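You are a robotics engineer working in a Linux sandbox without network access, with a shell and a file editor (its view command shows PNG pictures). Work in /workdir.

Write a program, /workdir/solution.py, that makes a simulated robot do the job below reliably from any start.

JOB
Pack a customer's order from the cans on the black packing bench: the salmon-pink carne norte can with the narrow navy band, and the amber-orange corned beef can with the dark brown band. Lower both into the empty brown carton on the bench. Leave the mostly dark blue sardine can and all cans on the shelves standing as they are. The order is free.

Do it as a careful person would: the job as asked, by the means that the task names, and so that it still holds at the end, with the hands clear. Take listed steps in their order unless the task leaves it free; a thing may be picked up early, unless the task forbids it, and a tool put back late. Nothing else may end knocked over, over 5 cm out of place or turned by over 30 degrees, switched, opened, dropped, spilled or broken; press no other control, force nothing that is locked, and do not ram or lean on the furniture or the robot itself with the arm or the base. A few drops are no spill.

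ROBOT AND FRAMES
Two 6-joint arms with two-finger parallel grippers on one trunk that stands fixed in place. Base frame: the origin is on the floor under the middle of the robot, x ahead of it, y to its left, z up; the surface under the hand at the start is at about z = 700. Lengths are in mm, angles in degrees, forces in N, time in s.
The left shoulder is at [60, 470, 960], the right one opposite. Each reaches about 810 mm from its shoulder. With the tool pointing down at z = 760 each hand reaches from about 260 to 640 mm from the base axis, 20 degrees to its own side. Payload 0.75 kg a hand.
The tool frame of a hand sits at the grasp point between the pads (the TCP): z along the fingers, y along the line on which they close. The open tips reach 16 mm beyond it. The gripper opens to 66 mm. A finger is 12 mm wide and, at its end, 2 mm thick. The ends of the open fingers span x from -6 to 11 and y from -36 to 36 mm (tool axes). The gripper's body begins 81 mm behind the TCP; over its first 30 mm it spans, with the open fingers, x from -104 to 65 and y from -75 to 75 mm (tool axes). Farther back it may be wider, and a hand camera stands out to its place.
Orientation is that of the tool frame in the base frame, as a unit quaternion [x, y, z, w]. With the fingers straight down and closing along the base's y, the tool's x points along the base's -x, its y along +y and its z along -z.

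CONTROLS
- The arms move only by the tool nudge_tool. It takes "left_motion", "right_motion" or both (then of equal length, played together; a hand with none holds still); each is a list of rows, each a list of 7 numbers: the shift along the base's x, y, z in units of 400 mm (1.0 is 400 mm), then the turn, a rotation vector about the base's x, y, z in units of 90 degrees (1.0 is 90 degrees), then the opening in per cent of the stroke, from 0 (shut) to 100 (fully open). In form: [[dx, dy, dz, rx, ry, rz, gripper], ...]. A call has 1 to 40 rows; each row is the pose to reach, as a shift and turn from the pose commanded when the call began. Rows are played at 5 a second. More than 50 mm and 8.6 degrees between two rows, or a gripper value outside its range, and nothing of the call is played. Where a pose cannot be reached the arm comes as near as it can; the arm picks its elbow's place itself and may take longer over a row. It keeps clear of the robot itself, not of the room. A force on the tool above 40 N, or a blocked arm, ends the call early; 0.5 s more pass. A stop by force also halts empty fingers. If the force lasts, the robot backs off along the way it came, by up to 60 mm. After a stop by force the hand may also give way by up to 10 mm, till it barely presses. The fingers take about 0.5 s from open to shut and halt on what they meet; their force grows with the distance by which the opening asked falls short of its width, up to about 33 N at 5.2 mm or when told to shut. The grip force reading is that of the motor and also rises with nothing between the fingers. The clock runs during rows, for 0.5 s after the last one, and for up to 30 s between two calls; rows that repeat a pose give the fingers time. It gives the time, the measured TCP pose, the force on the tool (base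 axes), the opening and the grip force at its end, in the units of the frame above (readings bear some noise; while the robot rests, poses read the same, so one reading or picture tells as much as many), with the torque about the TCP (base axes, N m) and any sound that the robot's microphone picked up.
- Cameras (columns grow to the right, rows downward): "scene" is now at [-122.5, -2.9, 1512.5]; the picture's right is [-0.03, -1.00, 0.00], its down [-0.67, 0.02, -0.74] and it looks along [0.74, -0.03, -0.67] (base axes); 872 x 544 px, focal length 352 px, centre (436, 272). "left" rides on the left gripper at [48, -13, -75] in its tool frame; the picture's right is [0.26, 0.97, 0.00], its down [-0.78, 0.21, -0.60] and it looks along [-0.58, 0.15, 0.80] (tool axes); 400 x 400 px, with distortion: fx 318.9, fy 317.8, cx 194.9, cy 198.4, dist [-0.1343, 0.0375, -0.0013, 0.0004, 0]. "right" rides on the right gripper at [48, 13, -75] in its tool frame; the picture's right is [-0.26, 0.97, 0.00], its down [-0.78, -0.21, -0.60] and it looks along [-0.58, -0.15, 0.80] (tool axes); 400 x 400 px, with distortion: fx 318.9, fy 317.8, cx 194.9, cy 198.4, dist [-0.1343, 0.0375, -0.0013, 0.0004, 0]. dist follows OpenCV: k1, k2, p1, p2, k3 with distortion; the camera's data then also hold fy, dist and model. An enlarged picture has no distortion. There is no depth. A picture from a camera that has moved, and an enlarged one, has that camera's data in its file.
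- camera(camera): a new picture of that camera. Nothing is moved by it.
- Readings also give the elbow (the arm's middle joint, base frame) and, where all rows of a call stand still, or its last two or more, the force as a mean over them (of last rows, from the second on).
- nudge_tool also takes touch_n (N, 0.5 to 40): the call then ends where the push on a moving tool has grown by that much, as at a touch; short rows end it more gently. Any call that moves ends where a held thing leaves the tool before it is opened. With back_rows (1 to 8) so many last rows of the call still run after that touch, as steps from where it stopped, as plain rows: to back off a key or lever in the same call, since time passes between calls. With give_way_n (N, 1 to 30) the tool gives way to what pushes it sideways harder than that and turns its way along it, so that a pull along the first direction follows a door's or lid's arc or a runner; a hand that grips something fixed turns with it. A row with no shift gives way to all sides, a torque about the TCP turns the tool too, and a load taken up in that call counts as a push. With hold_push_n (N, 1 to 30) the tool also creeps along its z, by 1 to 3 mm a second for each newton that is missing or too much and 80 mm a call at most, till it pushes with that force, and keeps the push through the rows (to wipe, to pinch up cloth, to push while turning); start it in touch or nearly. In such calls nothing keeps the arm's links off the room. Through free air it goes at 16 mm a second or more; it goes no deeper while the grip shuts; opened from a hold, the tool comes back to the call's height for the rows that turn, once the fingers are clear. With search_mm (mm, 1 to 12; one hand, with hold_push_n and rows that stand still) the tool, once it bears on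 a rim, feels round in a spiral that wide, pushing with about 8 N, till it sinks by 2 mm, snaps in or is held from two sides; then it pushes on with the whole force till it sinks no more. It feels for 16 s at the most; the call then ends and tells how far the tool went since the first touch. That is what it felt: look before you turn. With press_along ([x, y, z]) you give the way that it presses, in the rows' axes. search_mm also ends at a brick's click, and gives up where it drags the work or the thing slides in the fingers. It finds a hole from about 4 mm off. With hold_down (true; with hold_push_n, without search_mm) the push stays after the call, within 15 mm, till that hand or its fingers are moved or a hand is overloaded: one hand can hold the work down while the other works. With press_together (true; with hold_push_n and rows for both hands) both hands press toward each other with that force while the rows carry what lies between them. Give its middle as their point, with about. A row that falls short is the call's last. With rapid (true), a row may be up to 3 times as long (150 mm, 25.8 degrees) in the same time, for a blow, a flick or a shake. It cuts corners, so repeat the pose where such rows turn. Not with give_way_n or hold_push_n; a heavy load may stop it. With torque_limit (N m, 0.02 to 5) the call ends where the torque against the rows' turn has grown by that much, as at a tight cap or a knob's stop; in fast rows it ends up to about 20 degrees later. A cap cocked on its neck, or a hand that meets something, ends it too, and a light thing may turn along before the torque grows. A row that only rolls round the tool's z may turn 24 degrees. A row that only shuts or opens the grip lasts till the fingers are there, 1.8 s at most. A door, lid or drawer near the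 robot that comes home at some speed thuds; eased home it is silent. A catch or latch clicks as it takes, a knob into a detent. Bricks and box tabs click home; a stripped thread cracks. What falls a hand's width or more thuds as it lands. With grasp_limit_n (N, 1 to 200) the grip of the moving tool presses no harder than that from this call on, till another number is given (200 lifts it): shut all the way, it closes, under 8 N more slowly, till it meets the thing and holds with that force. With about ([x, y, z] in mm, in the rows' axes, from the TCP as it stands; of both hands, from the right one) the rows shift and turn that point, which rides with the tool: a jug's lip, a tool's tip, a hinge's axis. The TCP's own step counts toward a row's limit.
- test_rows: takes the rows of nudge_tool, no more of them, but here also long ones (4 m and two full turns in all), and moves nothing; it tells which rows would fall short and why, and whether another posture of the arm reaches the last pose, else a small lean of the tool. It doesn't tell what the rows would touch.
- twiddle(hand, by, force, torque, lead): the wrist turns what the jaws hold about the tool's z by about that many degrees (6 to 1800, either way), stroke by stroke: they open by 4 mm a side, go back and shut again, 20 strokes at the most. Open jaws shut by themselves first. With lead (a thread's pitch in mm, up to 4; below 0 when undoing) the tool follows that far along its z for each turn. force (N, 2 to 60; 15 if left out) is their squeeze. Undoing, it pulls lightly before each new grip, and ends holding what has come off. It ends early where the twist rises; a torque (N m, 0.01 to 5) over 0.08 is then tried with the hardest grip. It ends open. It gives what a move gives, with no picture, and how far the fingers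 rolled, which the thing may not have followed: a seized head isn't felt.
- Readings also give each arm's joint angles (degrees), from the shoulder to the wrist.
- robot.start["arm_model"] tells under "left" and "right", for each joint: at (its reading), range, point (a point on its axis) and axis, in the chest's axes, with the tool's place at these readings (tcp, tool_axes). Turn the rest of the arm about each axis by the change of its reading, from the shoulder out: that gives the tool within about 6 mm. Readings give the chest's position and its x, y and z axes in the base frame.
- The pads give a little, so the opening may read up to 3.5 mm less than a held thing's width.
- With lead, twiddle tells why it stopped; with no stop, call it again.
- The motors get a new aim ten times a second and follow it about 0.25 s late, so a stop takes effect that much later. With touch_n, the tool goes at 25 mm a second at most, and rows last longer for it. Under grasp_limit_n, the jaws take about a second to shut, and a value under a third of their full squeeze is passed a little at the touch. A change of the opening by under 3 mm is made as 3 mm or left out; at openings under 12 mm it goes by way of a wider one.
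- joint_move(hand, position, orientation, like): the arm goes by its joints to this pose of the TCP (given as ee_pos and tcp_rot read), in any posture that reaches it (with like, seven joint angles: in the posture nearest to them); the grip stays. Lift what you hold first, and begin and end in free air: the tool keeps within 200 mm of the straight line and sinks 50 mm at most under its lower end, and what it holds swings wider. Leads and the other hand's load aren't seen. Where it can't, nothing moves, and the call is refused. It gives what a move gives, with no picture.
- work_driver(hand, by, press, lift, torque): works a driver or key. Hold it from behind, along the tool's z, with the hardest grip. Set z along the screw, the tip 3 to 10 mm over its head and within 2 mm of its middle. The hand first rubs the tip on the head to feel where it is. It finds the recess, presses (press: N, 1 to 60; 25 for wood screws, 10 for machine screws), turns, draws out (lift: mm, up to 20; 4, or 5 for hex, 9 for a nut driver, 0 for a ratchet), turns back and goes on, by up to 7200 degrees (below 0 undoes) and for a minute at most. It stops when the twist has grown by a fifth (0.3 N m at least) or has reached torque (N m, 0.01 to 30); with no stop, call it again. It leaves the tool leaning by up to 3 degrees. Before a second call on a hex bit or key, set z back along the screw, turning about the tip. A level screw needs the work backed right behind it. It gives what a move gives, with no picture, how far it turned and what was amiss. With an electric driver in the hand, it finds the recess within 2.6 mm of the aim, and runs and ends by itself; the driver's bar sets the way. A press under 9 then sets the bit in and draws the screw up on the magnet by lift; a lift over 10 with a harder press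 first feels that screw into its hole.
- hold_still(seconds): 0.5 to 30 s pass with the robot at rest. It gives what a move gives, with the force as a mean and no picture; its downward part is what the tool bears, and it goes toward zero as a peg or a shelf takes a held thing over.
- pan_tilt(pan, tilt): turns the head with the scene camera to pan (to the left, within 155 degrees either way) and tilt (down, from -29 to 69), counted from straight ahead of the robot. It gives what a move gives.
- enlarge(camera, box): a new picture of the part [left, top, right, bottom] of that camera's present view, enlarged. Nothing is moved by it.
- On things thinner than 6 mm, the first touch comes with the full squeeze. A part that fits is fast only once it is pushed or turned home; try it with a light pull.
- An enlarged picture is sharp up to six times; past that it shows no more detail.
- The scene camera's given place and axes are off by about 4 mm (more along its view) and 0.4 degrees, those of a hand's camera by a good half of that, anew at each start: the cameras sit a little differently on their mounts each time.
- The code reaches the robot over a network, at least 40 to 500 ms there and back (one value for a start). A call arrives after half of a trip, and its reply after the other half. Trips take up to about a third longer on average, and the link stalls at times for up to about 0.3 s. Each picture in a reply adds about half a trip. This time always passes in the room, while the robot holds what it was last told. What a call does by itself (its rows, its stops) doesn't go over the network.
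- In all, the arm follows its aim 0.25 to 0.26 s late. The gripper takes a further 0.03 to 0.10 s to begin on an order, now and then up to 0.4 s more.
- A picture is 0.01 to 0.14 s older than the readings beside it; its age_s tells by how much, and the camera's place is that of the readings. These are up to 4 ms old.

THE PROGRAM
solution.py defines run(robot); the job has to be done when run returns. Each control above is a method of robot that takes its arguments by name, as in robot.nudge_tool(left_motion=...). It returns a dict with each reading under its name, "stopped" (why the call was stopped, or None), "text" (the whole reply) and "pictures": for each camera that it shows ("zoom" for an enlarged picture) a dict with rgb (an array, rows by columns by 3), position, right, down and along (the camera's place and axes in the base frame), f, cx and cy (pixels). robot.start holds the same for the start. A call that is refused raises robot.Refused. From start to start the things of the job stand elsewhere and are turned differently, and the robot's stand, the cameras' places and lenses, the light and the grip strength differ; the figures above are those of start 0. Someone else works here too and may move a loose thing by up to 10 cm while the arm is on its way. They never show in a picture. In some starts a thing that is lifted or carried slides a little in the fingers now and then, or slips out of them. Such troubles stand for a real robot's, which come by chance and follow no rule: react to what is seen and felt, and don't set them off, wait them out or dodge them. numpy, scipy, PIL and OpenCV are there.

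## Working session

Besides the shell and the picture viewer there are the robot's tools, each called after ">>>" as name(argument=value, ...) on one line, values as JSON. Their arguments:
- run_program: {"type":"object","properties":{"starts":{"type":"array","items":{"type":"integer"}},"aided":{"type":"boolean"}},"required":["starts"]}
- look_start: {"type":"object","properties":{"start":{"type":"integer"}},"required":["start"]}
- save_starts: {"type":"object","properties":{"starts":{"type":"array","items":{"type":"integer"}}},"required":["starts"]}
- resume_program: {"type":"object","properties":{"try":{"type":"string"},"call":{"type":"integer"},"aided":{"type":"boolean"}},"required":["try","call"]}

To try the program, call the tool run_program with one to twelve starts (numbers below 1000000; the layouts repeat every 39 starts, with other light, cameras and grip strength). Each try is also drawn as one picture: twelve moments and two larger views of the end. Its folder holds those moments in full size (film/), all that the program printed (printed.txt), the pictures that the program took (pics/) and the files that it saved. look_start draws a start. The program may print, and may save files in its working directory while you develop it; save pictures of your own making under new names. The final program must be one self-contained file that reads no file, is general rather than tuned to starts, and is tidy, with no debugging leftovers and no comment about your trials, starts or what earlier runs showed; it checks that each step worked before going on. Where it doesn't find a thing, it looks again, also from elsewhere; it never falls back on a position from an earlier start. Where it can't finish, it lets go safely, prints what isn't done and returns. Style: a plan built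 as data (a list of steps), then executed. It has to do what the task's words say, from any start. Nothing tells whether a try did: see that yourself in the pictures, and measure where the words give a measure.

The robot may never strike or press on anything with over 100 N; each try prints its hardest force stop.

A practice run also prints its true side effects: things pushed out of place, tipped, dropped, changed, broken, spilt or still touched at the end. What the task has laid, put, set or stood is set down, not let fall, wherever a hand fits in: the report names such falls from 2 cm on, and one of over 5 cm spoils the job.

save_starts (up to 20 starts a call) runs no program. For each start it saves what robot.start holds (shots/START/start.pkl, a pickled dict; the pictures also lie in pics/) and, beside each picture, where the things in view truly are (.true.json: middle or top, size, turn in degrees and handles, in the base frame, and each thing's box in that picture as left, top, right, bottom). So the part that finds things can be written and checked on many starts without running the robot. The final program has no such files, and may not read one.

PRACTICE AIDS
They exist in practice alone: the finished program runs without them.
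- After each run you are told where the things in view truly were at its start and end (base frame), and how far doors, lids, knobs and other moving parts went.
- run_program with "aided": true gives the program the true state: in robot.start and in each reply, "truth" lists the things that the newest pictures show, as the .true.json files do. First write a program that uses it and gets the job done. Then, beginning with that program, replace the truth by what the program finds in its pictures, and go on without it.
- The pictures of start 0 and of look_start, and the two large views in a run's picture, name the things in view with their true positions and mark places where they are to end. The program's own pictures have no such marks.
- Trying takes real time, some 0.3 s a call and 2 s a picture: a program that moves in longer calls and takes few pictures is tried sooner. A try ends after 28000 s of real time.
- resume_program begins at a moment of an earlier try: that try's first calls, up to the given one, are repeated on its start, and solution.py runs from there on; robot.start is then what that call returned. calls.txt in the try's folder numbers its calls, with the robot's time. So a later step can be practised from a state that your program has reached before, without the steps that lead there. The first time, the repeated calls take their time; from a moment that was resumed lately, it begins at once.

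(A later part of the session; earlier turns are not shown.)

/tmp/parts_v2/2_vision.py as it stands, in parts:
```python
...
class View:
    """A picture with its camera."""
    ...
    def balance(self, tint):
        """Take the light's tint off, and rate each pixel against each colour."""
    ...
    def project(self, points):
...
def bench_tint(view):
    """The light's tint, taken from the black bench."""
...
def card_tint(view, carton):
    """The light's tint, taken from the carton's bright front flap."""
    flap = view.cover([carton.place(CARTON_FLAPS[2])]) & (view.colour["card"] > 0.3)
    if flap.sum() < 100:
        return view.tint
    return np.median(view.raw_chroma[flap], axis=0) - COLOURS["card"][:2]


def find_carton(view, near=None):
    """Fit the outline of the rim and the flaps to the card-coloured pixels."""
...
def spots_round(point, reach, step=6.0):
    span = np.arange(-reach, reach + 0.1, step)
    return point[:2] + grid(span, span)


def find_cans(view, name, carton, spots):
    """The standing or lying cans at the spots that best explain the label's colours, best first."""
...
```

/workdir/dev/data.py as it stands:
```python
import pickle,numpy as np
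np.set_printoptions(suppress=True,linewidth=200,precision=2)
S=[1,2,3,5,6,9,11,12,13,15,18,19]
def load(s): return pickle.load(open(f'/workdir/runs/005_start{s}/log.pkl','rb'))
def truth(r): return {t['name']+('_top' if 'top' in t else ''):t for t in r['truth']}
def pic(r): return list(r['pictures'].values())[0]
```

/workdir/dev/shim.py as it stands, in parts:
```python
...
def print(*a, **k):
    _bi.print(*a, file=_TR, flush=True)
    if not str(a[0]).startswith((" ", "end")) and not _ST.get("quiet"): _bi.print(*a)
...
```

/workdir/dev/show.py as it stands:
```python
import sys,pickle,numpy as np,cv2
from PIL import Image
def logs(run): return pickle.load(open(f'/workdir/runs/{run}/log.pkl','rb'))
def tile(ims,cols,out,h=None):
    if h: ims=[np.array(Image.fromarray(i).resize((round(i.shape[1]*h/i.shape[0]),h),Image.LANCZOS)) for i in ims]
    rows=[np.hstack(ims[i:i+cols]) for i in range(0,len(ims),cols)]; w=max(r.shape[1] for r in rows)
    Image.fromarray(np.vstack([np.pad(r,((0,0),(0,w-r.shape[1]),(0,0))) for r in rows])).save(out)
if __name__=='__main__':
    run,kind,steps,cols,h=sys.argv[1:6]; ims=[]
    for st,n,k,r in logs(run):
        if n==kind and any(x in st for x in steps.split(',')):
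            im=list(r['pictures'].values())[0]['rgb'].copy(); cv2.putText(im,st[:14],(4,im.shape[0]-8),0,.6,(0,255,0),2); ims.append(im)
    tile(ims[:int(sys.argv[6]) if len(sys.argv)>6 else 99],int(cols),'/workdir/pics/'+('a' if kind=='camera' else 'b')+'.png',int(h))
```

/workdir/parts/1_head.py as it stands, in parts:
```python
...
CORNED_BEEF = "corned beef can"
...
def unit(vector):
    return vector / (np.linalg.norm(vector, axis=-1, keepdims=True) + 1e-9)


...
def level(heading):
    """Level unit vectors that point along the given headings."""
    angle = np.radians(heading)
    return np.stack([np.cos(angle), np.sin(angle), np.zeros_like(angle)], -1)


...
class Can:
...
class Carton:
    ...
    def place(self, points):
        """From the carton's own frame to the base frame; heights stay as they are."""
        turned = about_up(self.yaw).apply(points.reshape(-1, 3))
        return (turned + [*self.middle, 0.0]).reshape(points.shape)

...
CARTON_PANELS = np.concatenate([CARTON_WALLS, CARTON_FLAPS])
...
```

```bash
cd /workdir; ls runs | tail -3; grep -v "^   t[0-9]" runs/013_start13/trace.txt | cut -c1-200 | head -110
```

```text
011_start13
012_start2
013_start13
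survey carne norte can t0
   carton [438.5 -32. ] -0.4 1.26 {'carne': '[506.  239.5 726.5] lying -137 0.59', 'corne': '[ 551.  -281.5  744. ] 0.55', 'sardi': '[553.5 428.  744. ] 0.52'}
search carne norte can t54
   carton [438.5 -32. ] -0.4 1.26 {'carne': '[506.  239.5 726.5] lying -137 0.59', 'corne': '[ 551.  -281.5  744. ] 0.55', 'sardi': '[553.5 428.  744. ] 0.52'}
choose_grip carne norte can t54
   grip [510. 243. 733.] az43 l-20 r-0 clr 26 cost 158
   grip None
take_aim carne norte can t54
line_up carne norte can t54
   follow score 0.50 d [-2.6  2.2  0. ] dhead 5
   calib twist [-0.2 -0.2 -3. ] shift [ 1.1 -1.   0. ] tcp [ 1.1 -1.   0. ]
   follow score 0.47 d [-1.1  1.5  0. ] dhead 2
   calib twist [-0.3 -0.3 -4.1] shift [ 1.6 -1.8  0. ] tcp [ 1.6 -1.8  0. ]
grasp carne norte can t77
   follow score 0.26 d [-3.8 -0.4  0. ] dhead 5
   fingers 0.0 w 52.1/33 [511. 243. 734.] az42 l-20 r0 [-18.9   6.    7. ] 
lift carne norte can t86
carry carne norte can t88
   setdown [431. 421. 734.] az93 l-20 r0 clr 26 cost 155 rel [ -7.5 446.5]
The carne norte can: the left arm did not get where it was sent.
   fingers 100.0 w 65.8/0 [509. 244. 861.] az42 l-21 r2 [ 5.6 -1.6  0.4] 
survey carne norte can t100
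   carton [438.5 -32. ] -0.4 1.26 {'carne': '[449.5 213.  726.5] lying -145 0.45', 'corne': '[ 551.  -281.5  744. ] 0.55', 'sardi': '[553.5 428.  744. ] 0.52'}
search carne norte can t102
   carton [438.5 -32. ] -0.4 1.26 {'carne': '[449.5 213.  726.5] lying -145 0.45', 'corne': '[ 551.  -281.5  744. ] 0.55', 'sardi': '[553.5 428.  744. ] 0.52'}
choose_grip carne norte can t102
   grip [462. 227. 732.] az35 l-25 r-24 clr 8 cost 229
   grip None
take_aim carne norte can t102
line_up carne norte can t102
   follow score 0.35 d [3.8 3.  0. ] dhead 6
   calib twist [ 0.   0.2 -4.1] shift [-2.5 -0.8 -0.1] tcp [-2.5 -0.8 -0.1]
   follow score 0.36 d [1.5 3.8 0. ] dhead 5
   calib twist [-0.1  0.2 -6.8] shift [-3.6 -2.8 -0.2] tcp [-3.6 -2.8 -0.2]
   follow score 0.34 d [-1.1  1.9  0. ] dhead 2
   calib twist [-0.3  0.1 -8.3] shift [-2.4 -3.7 -0.3] tcp [-2.4 -3.7 -0.3]
grasp carne norte can t127
   follow score 0.20 d [1.9 3.4 0. ] dhead -0
The carne norte can: it is no longer where it was.
   fingers 100.0 w 65.8/0 [463. 226. 733.] az35 l-25 r-24 [-8.7  4.4  6. ] 
survey carne norte can t144
   carton [438.5 -32. ] -0.4 1.26 {'carne': '[449.5 213.  726.5] lying -145 0.45', 'corne': '[ 551.  -281.5  744. ] 0.55', 'sardi': '[553.5 428.  744. ] 0.52'}
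search carne norte can t145
   carton [438.5 -32. ] -0.4 1.26 {'carne': '[449.5 213.  726.5] lying -145 0.45', 'corne': '[ 551.  -281.5  744. ] 0.55', 'sardi': '[553.5 428.  744. ] 0.52'}
choose_grip carne norte can t145
   grip [465. 227. 729.] az35 l-45 r-24 clr 8 cost 243
   grip None
take_aim carne norte can t145
line_up carne norte can t145
   follow score 0.52 d [6.  2.6 0. ] dhead 6
   calib twist [ 0.1  0.5 -3.9] shift [-4.3 -0.8 -0. ] tcp [-4.3 -0.8 -0. ]
   follow score 0.52 d [-1.1  1.9  0. ] dhead 2
   calib twist [-0.   0.3 -5.3] shift [-3.1 -1.7 -0.1] tcp [-3.1 -1.7 -0.1]
grasp carne norte can t168
   follow score 0.36 d [0.  1.9 0. ] dhead 4
   fingers 0.0 w 52.4/33 [467. 227. 731.] az34 l-45 r-24 [-8.6  4.   9.3] 
lift carne norte can t178
carry carne norte can t180
   setdown [428. 435. 731.] az80 l-45 r0 clr 23 cost 162 rel [-14. 445.]
enter carne norte can t188
lower carne norte can t188
release carne norte can t206
   fingers 100.0 w 66.0/0 [430. 436. 731.] az81 l-45 r-1 [4.4 3.1 0.4] 
   carton [438.5 -32. ] -0.4 1.26 {'carne': '[426.4 413.6 726.5] lying -100 0.00', 'corne': '[ 551.  -281.5  744. ] 0.55', 'sardi': '[553.5 428.  744. ] 0.52'}
inspect carne norte can t218
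The carne norte can: it is still on the bench.
   fingers 100.0 w 66.0/0 [ 295.  619. 1088.] az28 l-2 r-2 [ 4.2  1.8 -1.1] 
survey carne norte can t220
   carton [439.6 -41. ] -0.5 1.23 {'carne': '[426.5 408.5 726.5] lying -98 0.62', 'corne': '[ 550.5 -281.5  744. ] 0.49', 'sardi': '[553.5 428.  744. ] 0.53'}
search carne norte can t221
   carton [439.6 -41. ] -0.5 1.23 {'carne': '[426.5 408.5 726.5] lying -98 0.62', 'corne': '[ 550.5 -281.5  744. ] 0.49', 'sardi': '[553.5 428.  744. ] 0.53'}
choose_grip carne norte can t221
   grip [425. 392. 734.] az82 l35 r6 clr 20 cost 113
   grip None
take_aim carne norte can t221
line_up carne norte can t221
   follow score 0.23 d [-13.1  -2.2   0. ] dhead 7
   calib twist [ 0.  -1.4 -4.1] shift [7.8 1.5 0.4] tcp [7.8 1.5 0.4]
   follow score 0.24 d [-1.9  1.9  0. ] dhead 1
   calib twist [-0.1 -1.6 -4.7] shift [ 8.9 -0.2  0.4] tcp [ 8.9 -0.2  0.4]
grasp carne norte can t247
   follow score 0.01 d [-15.4  47.2   0. ] dhead 8
The carne norte can: it is no longer where it was.
   fingers 100.0 w 66.0/0 [424. 392. 733.] az81 l35 r6 [-5.4  3.   6.3] 
survey carne norte can t264
   carton [439.6 -41. ] -0.5 1.23 {'carne': '[426.5 408.5 726.5] lying -98 0.62', 'corne': '[ 551.  -281.5  744. ] 0.49', 'sardi': '[553.5 428.  744. ] 0.53'}
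search carne norte can t265
   carton [439.6 -41. ] -0.5 1.23 {'carne': '[426.5 408.5 726.5] lying -98 0.62', 'corne': '[ 551.  -281.5  744. ] 0.49', 'sardi': '[553.5 428.  744. ] 0.53'}
choose_grip carne norte can t265
   grip [425. 399. 730.] az-98 l-45 r0 clr 22 cost 117
   grip None
take_aim carne norte can t265
line_up carne norte can t265
   follow score 0.37 d [-8.2 -0.8  0. ] dhead 3
   calib twist [-0.  -1.1 -1.5] shift [5.9 0.8 0.2] tcp [5.9 0.8 0.2]
   follow score 0.38 d [-1.1  0.8  0. ] dhead 2
   calib twist [-0.1 -1.2 -2.4] shift [6.4 0.2 0.1] tcp [6.4 0.2 0.1]
grasp carne norte can t293
   follow score 0.27 d [-4.9  3.8  0. ] dhead -2
   fingers 0.0 w 52.4/33 [425. 400. 730.] az-99 l-45 r0 [-9.3  5.   8.9] 
lift carne norte can t303
carry carne norte can t306
   setdown [625. 562. 752.] az-63 l45 r-0 clr 31 cost 105 rel [186.9 599.5]
enter carne norte can t313
lower carne norte can t313
The carne norte can: something is in its way down.
lift carne norte can t328
carry carne norte can t329
   setdown [576. 537. 752.] az-84 l45 r0 clr 32 cost 105 rel [136.9 574.5]
enter carne norte can t334
```

View /workdir/runs/013_start13/film.png

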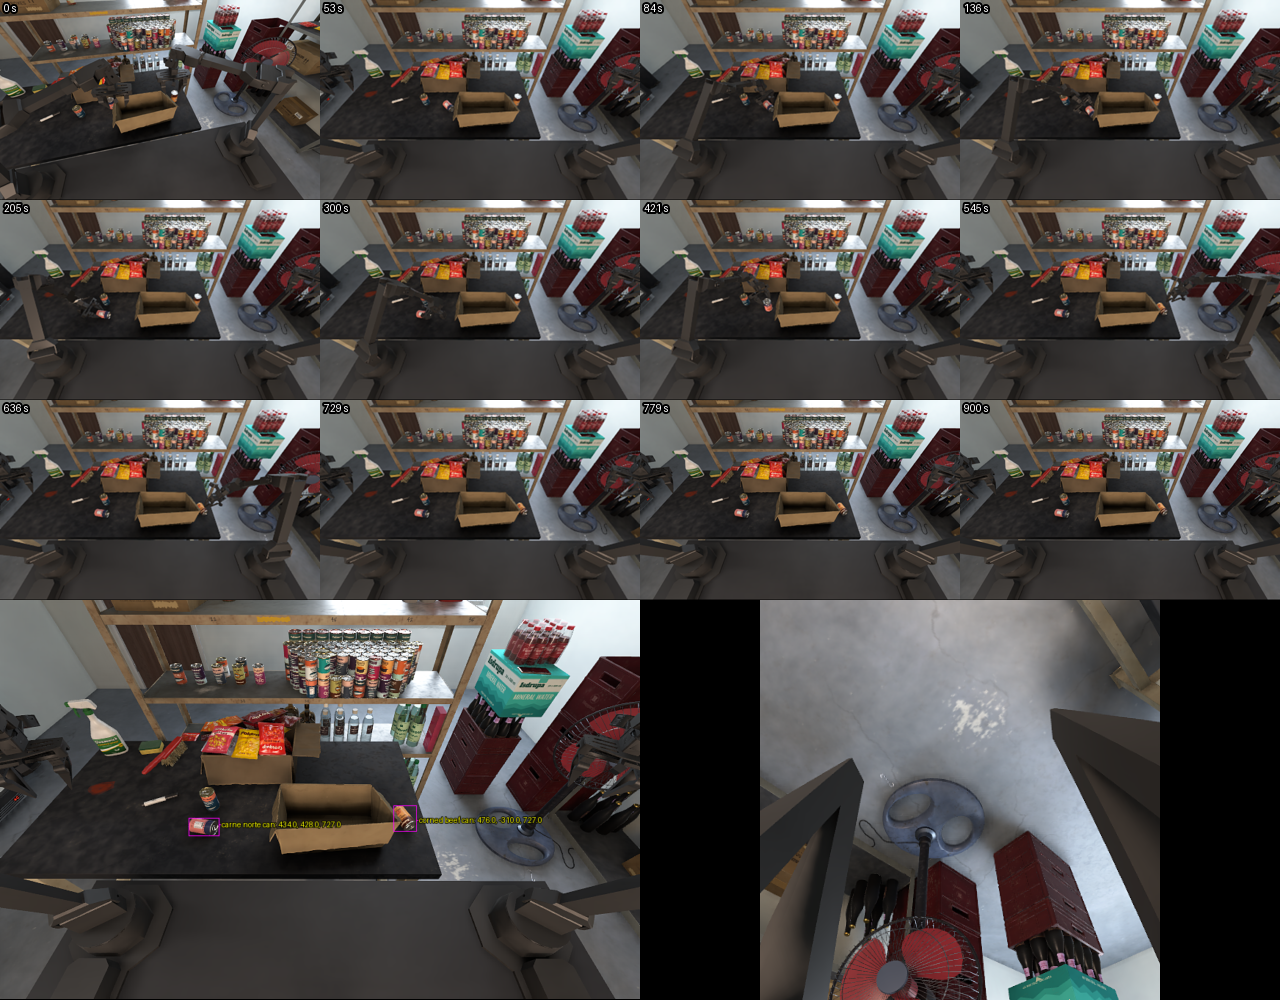

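```bash
cd /workdir; f=runs/013_start13/trace.txt; awk '/^lift carne norte can t86/,/^survey carne norte can t100/' $f | cut -c1-210; awk '/^lift carne norte can t303/,/^lift carne norte can t328/' $f | cut -c1-170; awk '/^survey corned/,0' $f | grep -v "^   t[0-9]" | grep -v "^search\|^choose\|^take_aim\|None" | cut -c1-200 | head -60
```

```text
lift carne norte can t86
   t88.5 go [511. 243. 803.] az42 l-20 r0 err [ -4.8   1.7 -23.9] F [  6.7  -2.  -10.8] w 52.1/33  
carry carne norte can t88
   setdown [431. 421. 734.] az93 l-20 r0 clr 26 cost 155 rel [ -7.5 446.5]
   t91.6 go [506. 245. 859.] az42 l-21 r2 err [ 2.2 -0.5  2.2] F [ 6.8 -2.   1.1] w 0.0/24  stopped in row 6 (left hand): the held thing left the tool; the comman
The carne norte can: the left arm did not get where it was sent.
   fingers 100.0 w 65.8/0 [509. 244. 861.] az42 l-21 r2 [ 5.6 -1.6  0.4] 
   t96.2 go [509. 244. 953.] az42 l-21 r2 err [  2.   -0.1 -16.3] F [-0.3  0.5 -8.6] w 65.8/0  
   t100.5 go [ 290.  620. 1080.] az30 l0 r0 err [ 4.1  0.1 15.8] F [ 1.9  0.  -8.5] w 65.8/0  
survey carne norte can t100
lift carne norte can t303
   t305.5 go [425. 400. 800.] az-99 l-45 r0 err [ -0.3  -0.7 -13.9] F [ 11.   -4.9 -12.9] w 52.4/33  
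carry carne norte can t306
   setdown [625. 562. 752.] az-63 l45 r-0 clr 31 cost 105 rel [186.9 599.5]
   t308.0 go [425. 399. 855.] az-99 l-45 r-1 err [-1.2  0.7 -1.6] F [  1.4   1.6 -11.6] w 52.4/33  
   t313.3 go [625. 562. 855.] az-63 l45 r-0 err [ 2.4 -5.8  8. ] F [-20.5  -9.4   0.1] w 52.1/32  
enter carne norte can t313
lower carne norte can t313
   t314.5 go [625. 562. 861.] az-61 l45 r-1 err [0.5 0.9 1.7] F [-6.7 -3.4  2.6] w 52.1/32  
   t315.7 go [625. 562. 845.] az-63 l45 r-0 err [-1.5 -0.5 -1.4] F [-19.3  -9.2   0.7] w 51.9/32  
   t316.9 go [625. 562. 826.] az-63 l45 r-1 err [-1.7 -0.8 -0.5] F [-17.6  -7.5   1.9] w 51.9/32  
   t318.0 go [625. 562. 807.] az-64 l45 r-1 err [-0.5 -0.5  0.3] F [-18.2  -7.9   3.4] w 51.9/32  
   t319.2 go [625. 562. 790.] az-64 l45 r-1 err [ 0.1 -0.3 -0.4] F [-18.7  -8.1   4.4] w 51.9/32  
   t320.3 go [625. 562. 771.] az-64 l45 r-1 err [ 0.5  0.2 -0.2] F [-17.  -8.   5.] w 51.9/32  
   t321.5 go [625. 562. 766.] az-64 l45 r-1 err [ 1.6 -0.1  4.1] F [-10.8  -4.9   5.8] w 51.9/31  
   t322.6 go [625. 562. 766.] az-64 l45 r-1 err [2.7 0.2 4.1] F [-0.5  0.3  7. ] w 51.9/31  
   t323.8 go [625. 562. 766.] az-64 l46 r-0 err [2.3 1.1 3.5] F [12.1  8.1  8.3] w 51.9/32  
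   t325.0 go [625. 562. 766.] az-63 l46 r0 err [1.8 2.  2.9] F [14.   9.  10.1] w 51.9/32  
   t326.3 go [625. 562. 764.] az-63 l47 r0 err [1.3 2.1 4.9] F [14.6 10.  11.9] w 51.9/31  
   t327.5 go [625. 562. 764.] az-62 l47 r1 err [1.6 2.5 4.6] F [13.   9.6 15.2] w 51.9/32  
The carne norte can: something is in its way down.
lift carne norte can t328
survey corned beef can t467
   carton [439.6 -41. ] -0.5 1.23 {'carne': '[437.  425.  726.5] lying -101 0.63', 'corne': '[ 551.  -281.5  744. ] 0.49', 'sardi': '[553.5 428.  744. ] 0.50'}
   carton [439.6 -41. ] -0.5 1.23 {'carne': '[437.  425.  726.5] lying -101 0.63', 'corne': '[ 551.  -281.5  744. ] 0.49', 'sardi': '[553.5 428.  744. ] 0.50'}
   grip [ 551. -283.  771.] az90 l20 r0 clr 25 cost 25
   lid score 0.98 d [-2.2 -5.4 -4.7] tilt [-0.5  2.6]
   calib twist [ 2.1 -0.1 -0.4] shift [1.4 0.3 1.5] tcp [1.4 0.3 1.5]
line_up corned beef can t482
   lid score 0.95 d [-0.8  2.7 -2.3] tilt [-1.2 -0.8]
   calib twist [ 1.4  0.9 -0.4] shift [ 2.9 -1.9  3.9] tcp [ 2.9 -1.9  3.9]
   lid score 0.92 d [ 0.   0.2 -0.1] tilt [ 0.2 -0.3]
   calib twist [ 1.1  0.7 -0.4] shift [ 2.7 -2.   4. ] tcp [ 2.7 -2.   4. ]
grasp corned beef can t492
   lid score 0.87 d [-0.1  1.7 -0.3] tilt [-0.9 -1.2]
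   fingers 0.0 w 52.1/33 [ 551. -284.  770.] az90 l20 r-0 [3.1 0.4 5.2] 
   lid score 0.88 d [1.3 1.  0.1] tilt [-0.1 -1.4]
lift corned beef can t502
The corned beef can: it has slipped out of the fingers.
   fingers 100.0 w 66.0/0 [ 547. -286.  907.] az90 l19 r2 [1.5 0.8 0.6] 
survey corned beef can t516
   carton [439.6 -41.4] -0.8 1.23 {'carne': '[437.  425.  726.5] lying -101 0.63', 'sardi': '[553.5 428.  744. ] 0.50'}
   follow score 0.22 d [-16.1  21.8   0. ] dhead 4
   carton [439.6 -41.4] -0.8 1.23 {'carne': '[437.  425.  726.5] lying -101 0.63', 'sardi': '[553.5 428.  744. ] 0.50', 'corne': '[ 469.  -296.6  726.5] lying -150 0.22'}
   grip [ 450. -312.  734.] az30 l10 r24 clr 8 cost 230
line_up corned beef can t533
   follow score 0.06 d [  6. -18.   0.] dhead -2
The corned beef can: it is no longer where it was.
   fingers 100.0 w 66.0/0 [ 456. -338.  790.] az29 l12 r24 [ 2.7 -1.   4.1] 
survey corned beef can t557
   carton [439.6 -41.4] -0.8 1.23 {'carne': '[437.  425.  726.5] lying -101 0.63', 'sardi': '[553.5 428.  744. ] 0.50'}
   follow score 0.22 d [-16.1  21.8   0. ] dhead 6
   carton [439.6 -41.4] -0.8 1.23 {'carne': '[437.  425.  726.5] lying -101 0.63', 'sardi': '[553.5 428.  744. ] 0.50', 'corne': '[ 469.  -296.6  726.5] lying -150 0.22'}
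   grip [ 447. -314.  733.] az-150 l-10 r-24 clr 8 cost 240
line_up corned beef can t574
   follow score 0.16 d [  3.8 -17.6   0. ] dhead -8
The corned beef can: it is no longer where it was.
   fingers 100.0 w 66.0/0 [ 464. -332.  789.] az-150 l-8 r-24 [ 3.3 -0.3  5.6] 
survey corned beef can t602
   carton [439.6 -41.4] -0.8 1.23 {'carne': '[437.  425.  726.5] lying -101 0.63', 'sardi': '[553.5 428.  744. ] 0.50'}
   follow score 0.22 d [-15.4  21.8   0. ] dhead 6
   carton [439.6 -41.4] -0.8 1.23 {'carne': '[437.  425.  726.5] lying -101 0.63', 'sardi': '[553.5 428.  744. ] 0.50', 'corne': '[ 468.8 -296.6  726.5] lying -150 0.22'}
   grip [ 450. -312.  734.] az30 l10 r24 clr 8 cost 260
line_up corned beef can t619
   follow score 0.06 d [  5.6 -16.9   0. ] dhead -2
The corned beef can: it is no longer where it was.
   fingers 100.0 w 66.0/0 [ 454. -339.  788.] az30 l12 r24 [-0.8 -0.3  4.2] 
survey corned beef can t643
   carton [439.6 -41.4] -0.8 1.23 {'carne': '[437.  425.  726.5] lying -101 0.63', 'sardi': '[553.5 428.  744. ] 0.50'}
   follow score 0.22 d [-16.5  22.1   0. ] dhead 6
   carton [439.6 -41.4] -0.8 1.23 {'carne': '[437.  425.  726.5] lying -101 0.63', 'sardi': '[553.5 428.  744. ] 0.50', 'corne': '[ 468.6 -296.7  726.5] lying -150 0.22'}
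   grip [ 446. -315.  733.] az-150 l-15 r-24 clr 8 cost 266
line_up corned beef can t660
   follow score 0.06 d [  1.5 -18.    0. ] dhead -8
The corned beef can: it is no longer where it was.
   fingers 100.0 w 66.0/0 [ 465. -333.  789.] az-150 l-13 r-24 [3.  0.9 4.8] 
survey corned beef can t690
   carton [439.6 -41. ] -0.6 1.23 {'carne': '[437.  425.  726.5] lying -101 0.63', 'sardi': '[553.5 428.  744. ] 0.50'}
   follow score 0.22 d [-15.8  22.1   0. ] dhead 6
   carton [439.6 -41. ] -0.6 1.23 {'carne': '[437.  425.  726.5] lying -101 0.63', 'sardi': '[553.5 428.  744. ] 0.50', 'corne': '[ 468.8 -296.5  726.5] lying -150 0.22'}
   grip [ 453. -311.  733.] az30 l-5 r24 clr 4 cost 281
line_up corned beef can t706
```

```bash
cd /workdir; cat dev/fits.py; python dev/show.py 013_start13 camera line_up,grasp 6 240 24
```

```text
import sys; sys.path[:0]=['/workdir/dev','/workdir']
from data import *; from show import *; from solution import *
def fits(run):
    """(step, picture reply, view, prior can, fitted can) for each logged lid fit"""
    last=None; tint={}; rd=None
    for e in logs(run):
        if e[1]=='nudge_tool': rd=e[3]
        if e[1] in('camera','enlarge'): last=(*e,rd)
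        if e[1]=='fit':
            pos,axes,c,a,rc,ra,sc=e[3]; v=View(pic(last[3])); side=last[2]['camera']
            v.position,v.axes=pos,axes
            if side not in tint: tint[side]=bench_tint(v)
            v.balance(tint[side]); yield e[0],last,v,Can(c,a),Can(rc,ra,sc)
def draw(v,can,im,col):
    t=np.radians(np.arange(0,360,10)); u=unit(np.cross(can.axis,[.6,.64,.48])); w=np.cross(can.axis,u)
    for p in v.project(can.lid+26.5*(np.outer(np.cos(t),u)+np.outer(np.sin(t),w))): cv2.circle(im,tuple(int(x) for x in p),1,col,-1)
if __name__=='__main__':
    ims=[]
    for st,e,v,c,r in fits(sys.argv[1]):
        if any(x in st for x in sys.argv[2].split(',')):
            im=np.uint8(v.rgb).copy(); draw(v,r,im,(255,0,0)); cv2.putText(im,'%s %.2f'%(st[:12],r.score),(4,20),0,.6,(0,255,0),2); ims.append(im)
    tile(ims[:int(sys.argv[4])],int(sys.argv[3]),'/workdir/pics/a.png',330)
```

View /workdir/pics/a.png

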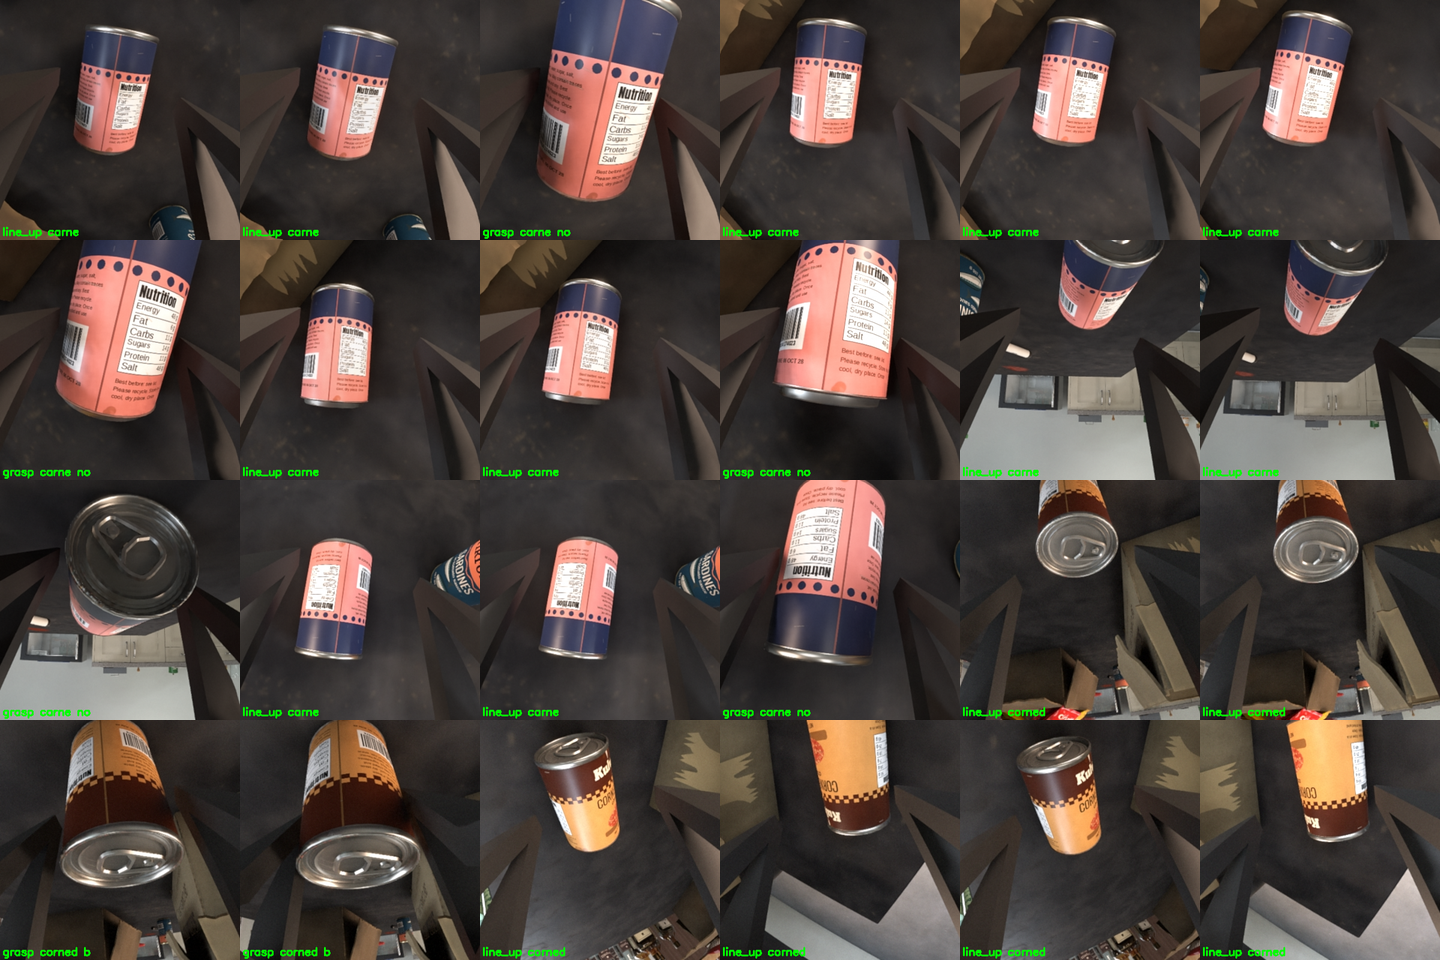

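```bash
cd /workdir; cat dev/data.py | head -40; cat > dev/follows.py <<'EOF'
import sys; sys.path[:0]=['/workdir/dev','/workdir']
from data import *; from show import *; from solution import *
import builtins; print=builtins.print
def follows(run):
    last=None; tint={}
    for e in logs(run):
        if e[1] in('camera','enlarge'): last=e
        if e[1] in('follow','fit') and last[2]['camera']!='scene':
            pos,axes,c,a,rc,ra,sc=e[3]; v=View(pic(last[3])); side=last[2]['camera']
            v.position,v.axes=pos,axes
            if side not in tint: tint[side]=bench_tint(v)
            v.balance(tint[side])
            if e[1]=='follow': yield e[0],v,Can(c,a),Can(rc,ra,sc)
def drawcan(v,can,im,col):
    t=np.radians(np.arange(0,360,8)); u=unit(np.cross(can.axis,[.6,.64,.48])); w=np.cross(can.axis,u)
    for s in(-44,44):
        for p in v.project(can.centre+s*can.axis+26.5*(np.outer(np.cos(t),u)+np.outer(np.sin(t),w))): cv2.circle(im,tuple(int(x) for x in p),1 if s<0 else 2,col,-1)
PAL={'salmon':(255,120,110),'navy':(40,40,200),'amber':(255,190,0),'brown':(130,30,0),'teal':(0,160,160),'card':(0,160,0),'white':(255,255,255),'black':(60,60,60)}
def classes(v): return np.uint8(np.clip(sum(v.colour[k][...,None]*np.array(c) for k,c in PAL.items()),0,255))
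if __name__=='__main__':
    ims=[]
    F=list(follows(sys.argv[1]))
    for i in eval(sys.argv[2]):
        st,v,c,r=F[i]; im=np.uint8(v.rgb).copy(); drawcan(v,c,im,(0,255,0)); drawcan(v,r,im,(255,0,0)); cv2.putText(im,'%d %s %.2f'%(i,st[:12],r.score),(4,20),0,.6,(0,255,0),2); ims+=[im,classes(v)]
        print(i,st,v.tint)
    tile(ims,6,'/workdir/pics/a.png',250)
EOF
python dev/follows.py 013_start13 "[0,2,10,12,16,17]"; python - <<'EOF'
import sys; sys.path[:0]=['/workdir/dev']
from show import *
L=logs('013_start13'); k=[i for i,e in enumerate(L) if e[0].startswith('survey corned')and e[1]=='pan_tilt'][1]
ims=[list(e[3]['pictures'].values())[0]['rgb'] for e in L[k:k+22] if e[1] in('enlarge','camera')]
print(len(ims),[ (e[0][:8],e[1]) for e in L[k:k+22] if e[1] in('enlarge','camera')])
tile(ims[2:10],4,'/workdir/pics/b.png',230)
for e in L[k:k+22]:
    if isinstance(e[3],dict) and e[3].get('truth'): t=e[3]['truth']
print([x for x in t if 'beef' in str(x)])
EOF
```

```text
import pickle,numpy as np
np.set_printoptions(suppress=True,linewidth=200,precision=2)
S=[1,2,3,5,6,9,11,12,13,15,18,19]
def load(s): return pickle.load(open(f'/workdir/runs/005_start{s}/log.pkl','rb'))
def truth(r): return {t['name']+('_top' if 'top' in t else ''):t for t in r['truth']}
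def pic(r): return list(r['pictures'].values())[0]
0 line_up carne norte can [ 0.1 -0. ]
2 grasp carne norte can [ 0.1 -0. ]
10 line_up carne norte can [ 0.1 -0. ]
12 grasp carne norte can [ 0.1 -0. ]
16 line_up corned beef can [ 0.1 -0. ]
17 line_up corned beef can [ 0.1 -0. ]
9 [('survey c', 'camera'), ('survey c', 'enlarge'), ('survey c', 'enlarge'), ('survey c', 'enlarge'), ('survey c', 'enlarge'), ('survey c', 'enlarge'), ('search c', 'camera'), ('search c', 'enlarge'), ('line_up ', 'camera')]
[{'name': 'corned beef can', 'centre': [476.0, -310.0, 727.0], 'size': [53.0, 53.0, 88.0], 'yaw': 113.0, 'tilt': 90, 'foot_top_z': [690.0, 764.0]}]
```

View /workdir/pics/a.png

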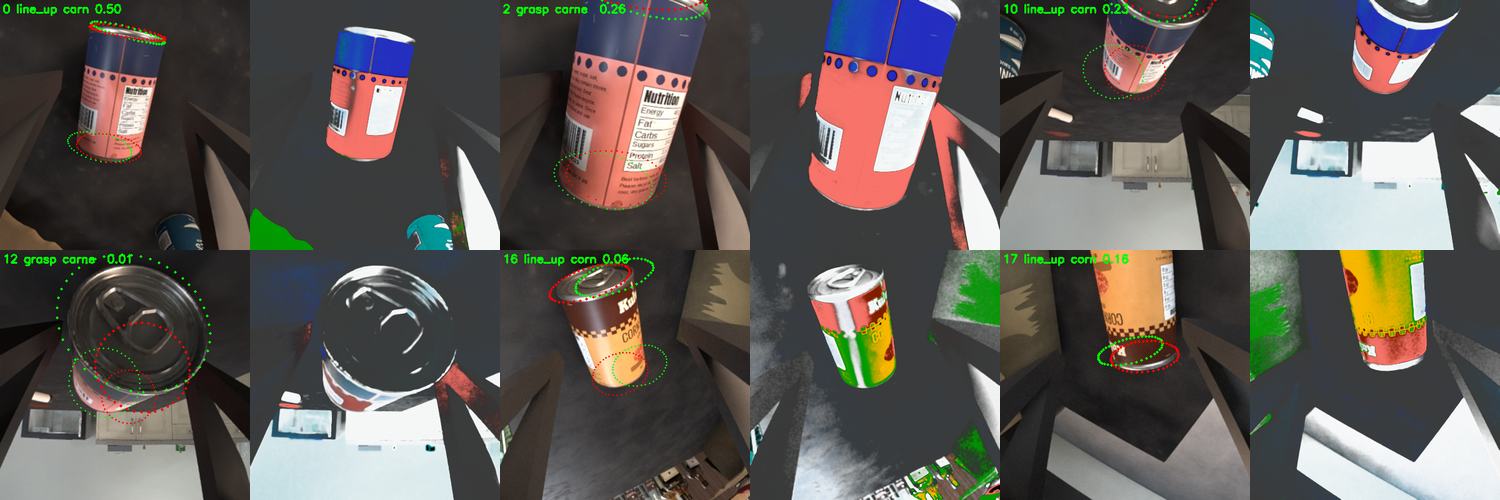

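View /workdir/pics/b.png

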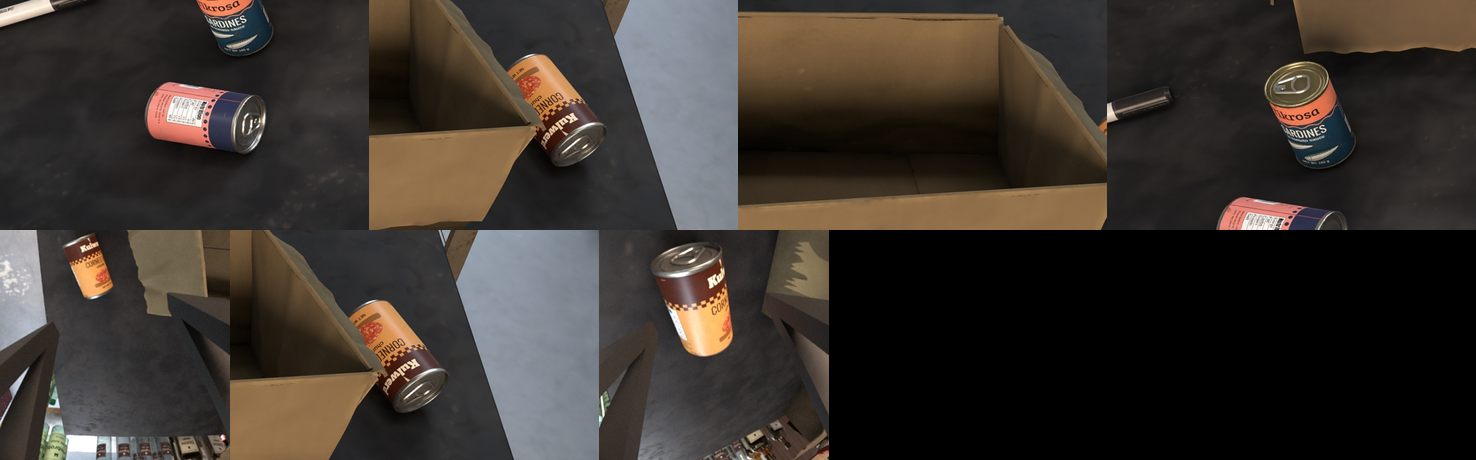

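```bash
cd /workdir; python - <<'EOF'
import sys; sys.path[:0]=['/workdir/dev']
from follows import *
L=logs('013_start13'); k=[i for i,e in enumerate(L) if e[0].startswith('survey corned')and e[1]=='pan_tilt'][1]
E=[e for e in L[k:k+22] if e[1] in('enlarge','camera')]
prev=None
for e in L:
    if isinstance(e[3],dict) and e[3].get('truth'):
        t=[(x.get('top') or x.get('centre'),x['yaw']) for x in e[3]['truth'] if x['name']=='can carton' and 'top' in x]
        if t and t!=prev: print(e[0],e[3].get('clock'),t); prev=t
w=View(pic(E[0][3])); tint=bench_tint(w); v=View(pic(E[1][3]),tint); c=find_carton(v); tint2=card_tint(v,c); print(tint,tint2); v.balance(tint2); c=find_carton(v,c)
z=View(pic(E[3][3]),tint2); im=np.uint8(z.rgb).copy()
for P in c.place(CARTON_PANELS): cv2.polylines(im,[np.int32(z.project(P))],True,(0,255,255),1)
drawcan(z,Can(np.array([476,-310,726.5]),level(np.array(-157.))),im,(0,255,0))
for can in find_cans(z,CORNED_BEEF,c,spots_round(np.array([476,-310.]),24)): print(can)
tile([im,classes(z)],2,'/workdir/pics/a.png',400)
EOF
```

```text
survey carne norte can 48.2 [([435.0, -29.0, 704.0], -90.0)]
carry carne norte can 183.9 [([435.0, -36.0, 704.0], -90.0)]
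[ 0.1 -0. ] [ 0.1 -0. ]
Can(centre=array([ 469. , -296.5,  726.5]), axis=array([-0.9, -0.5,  0. ]), score=0.2174793087424161)
```

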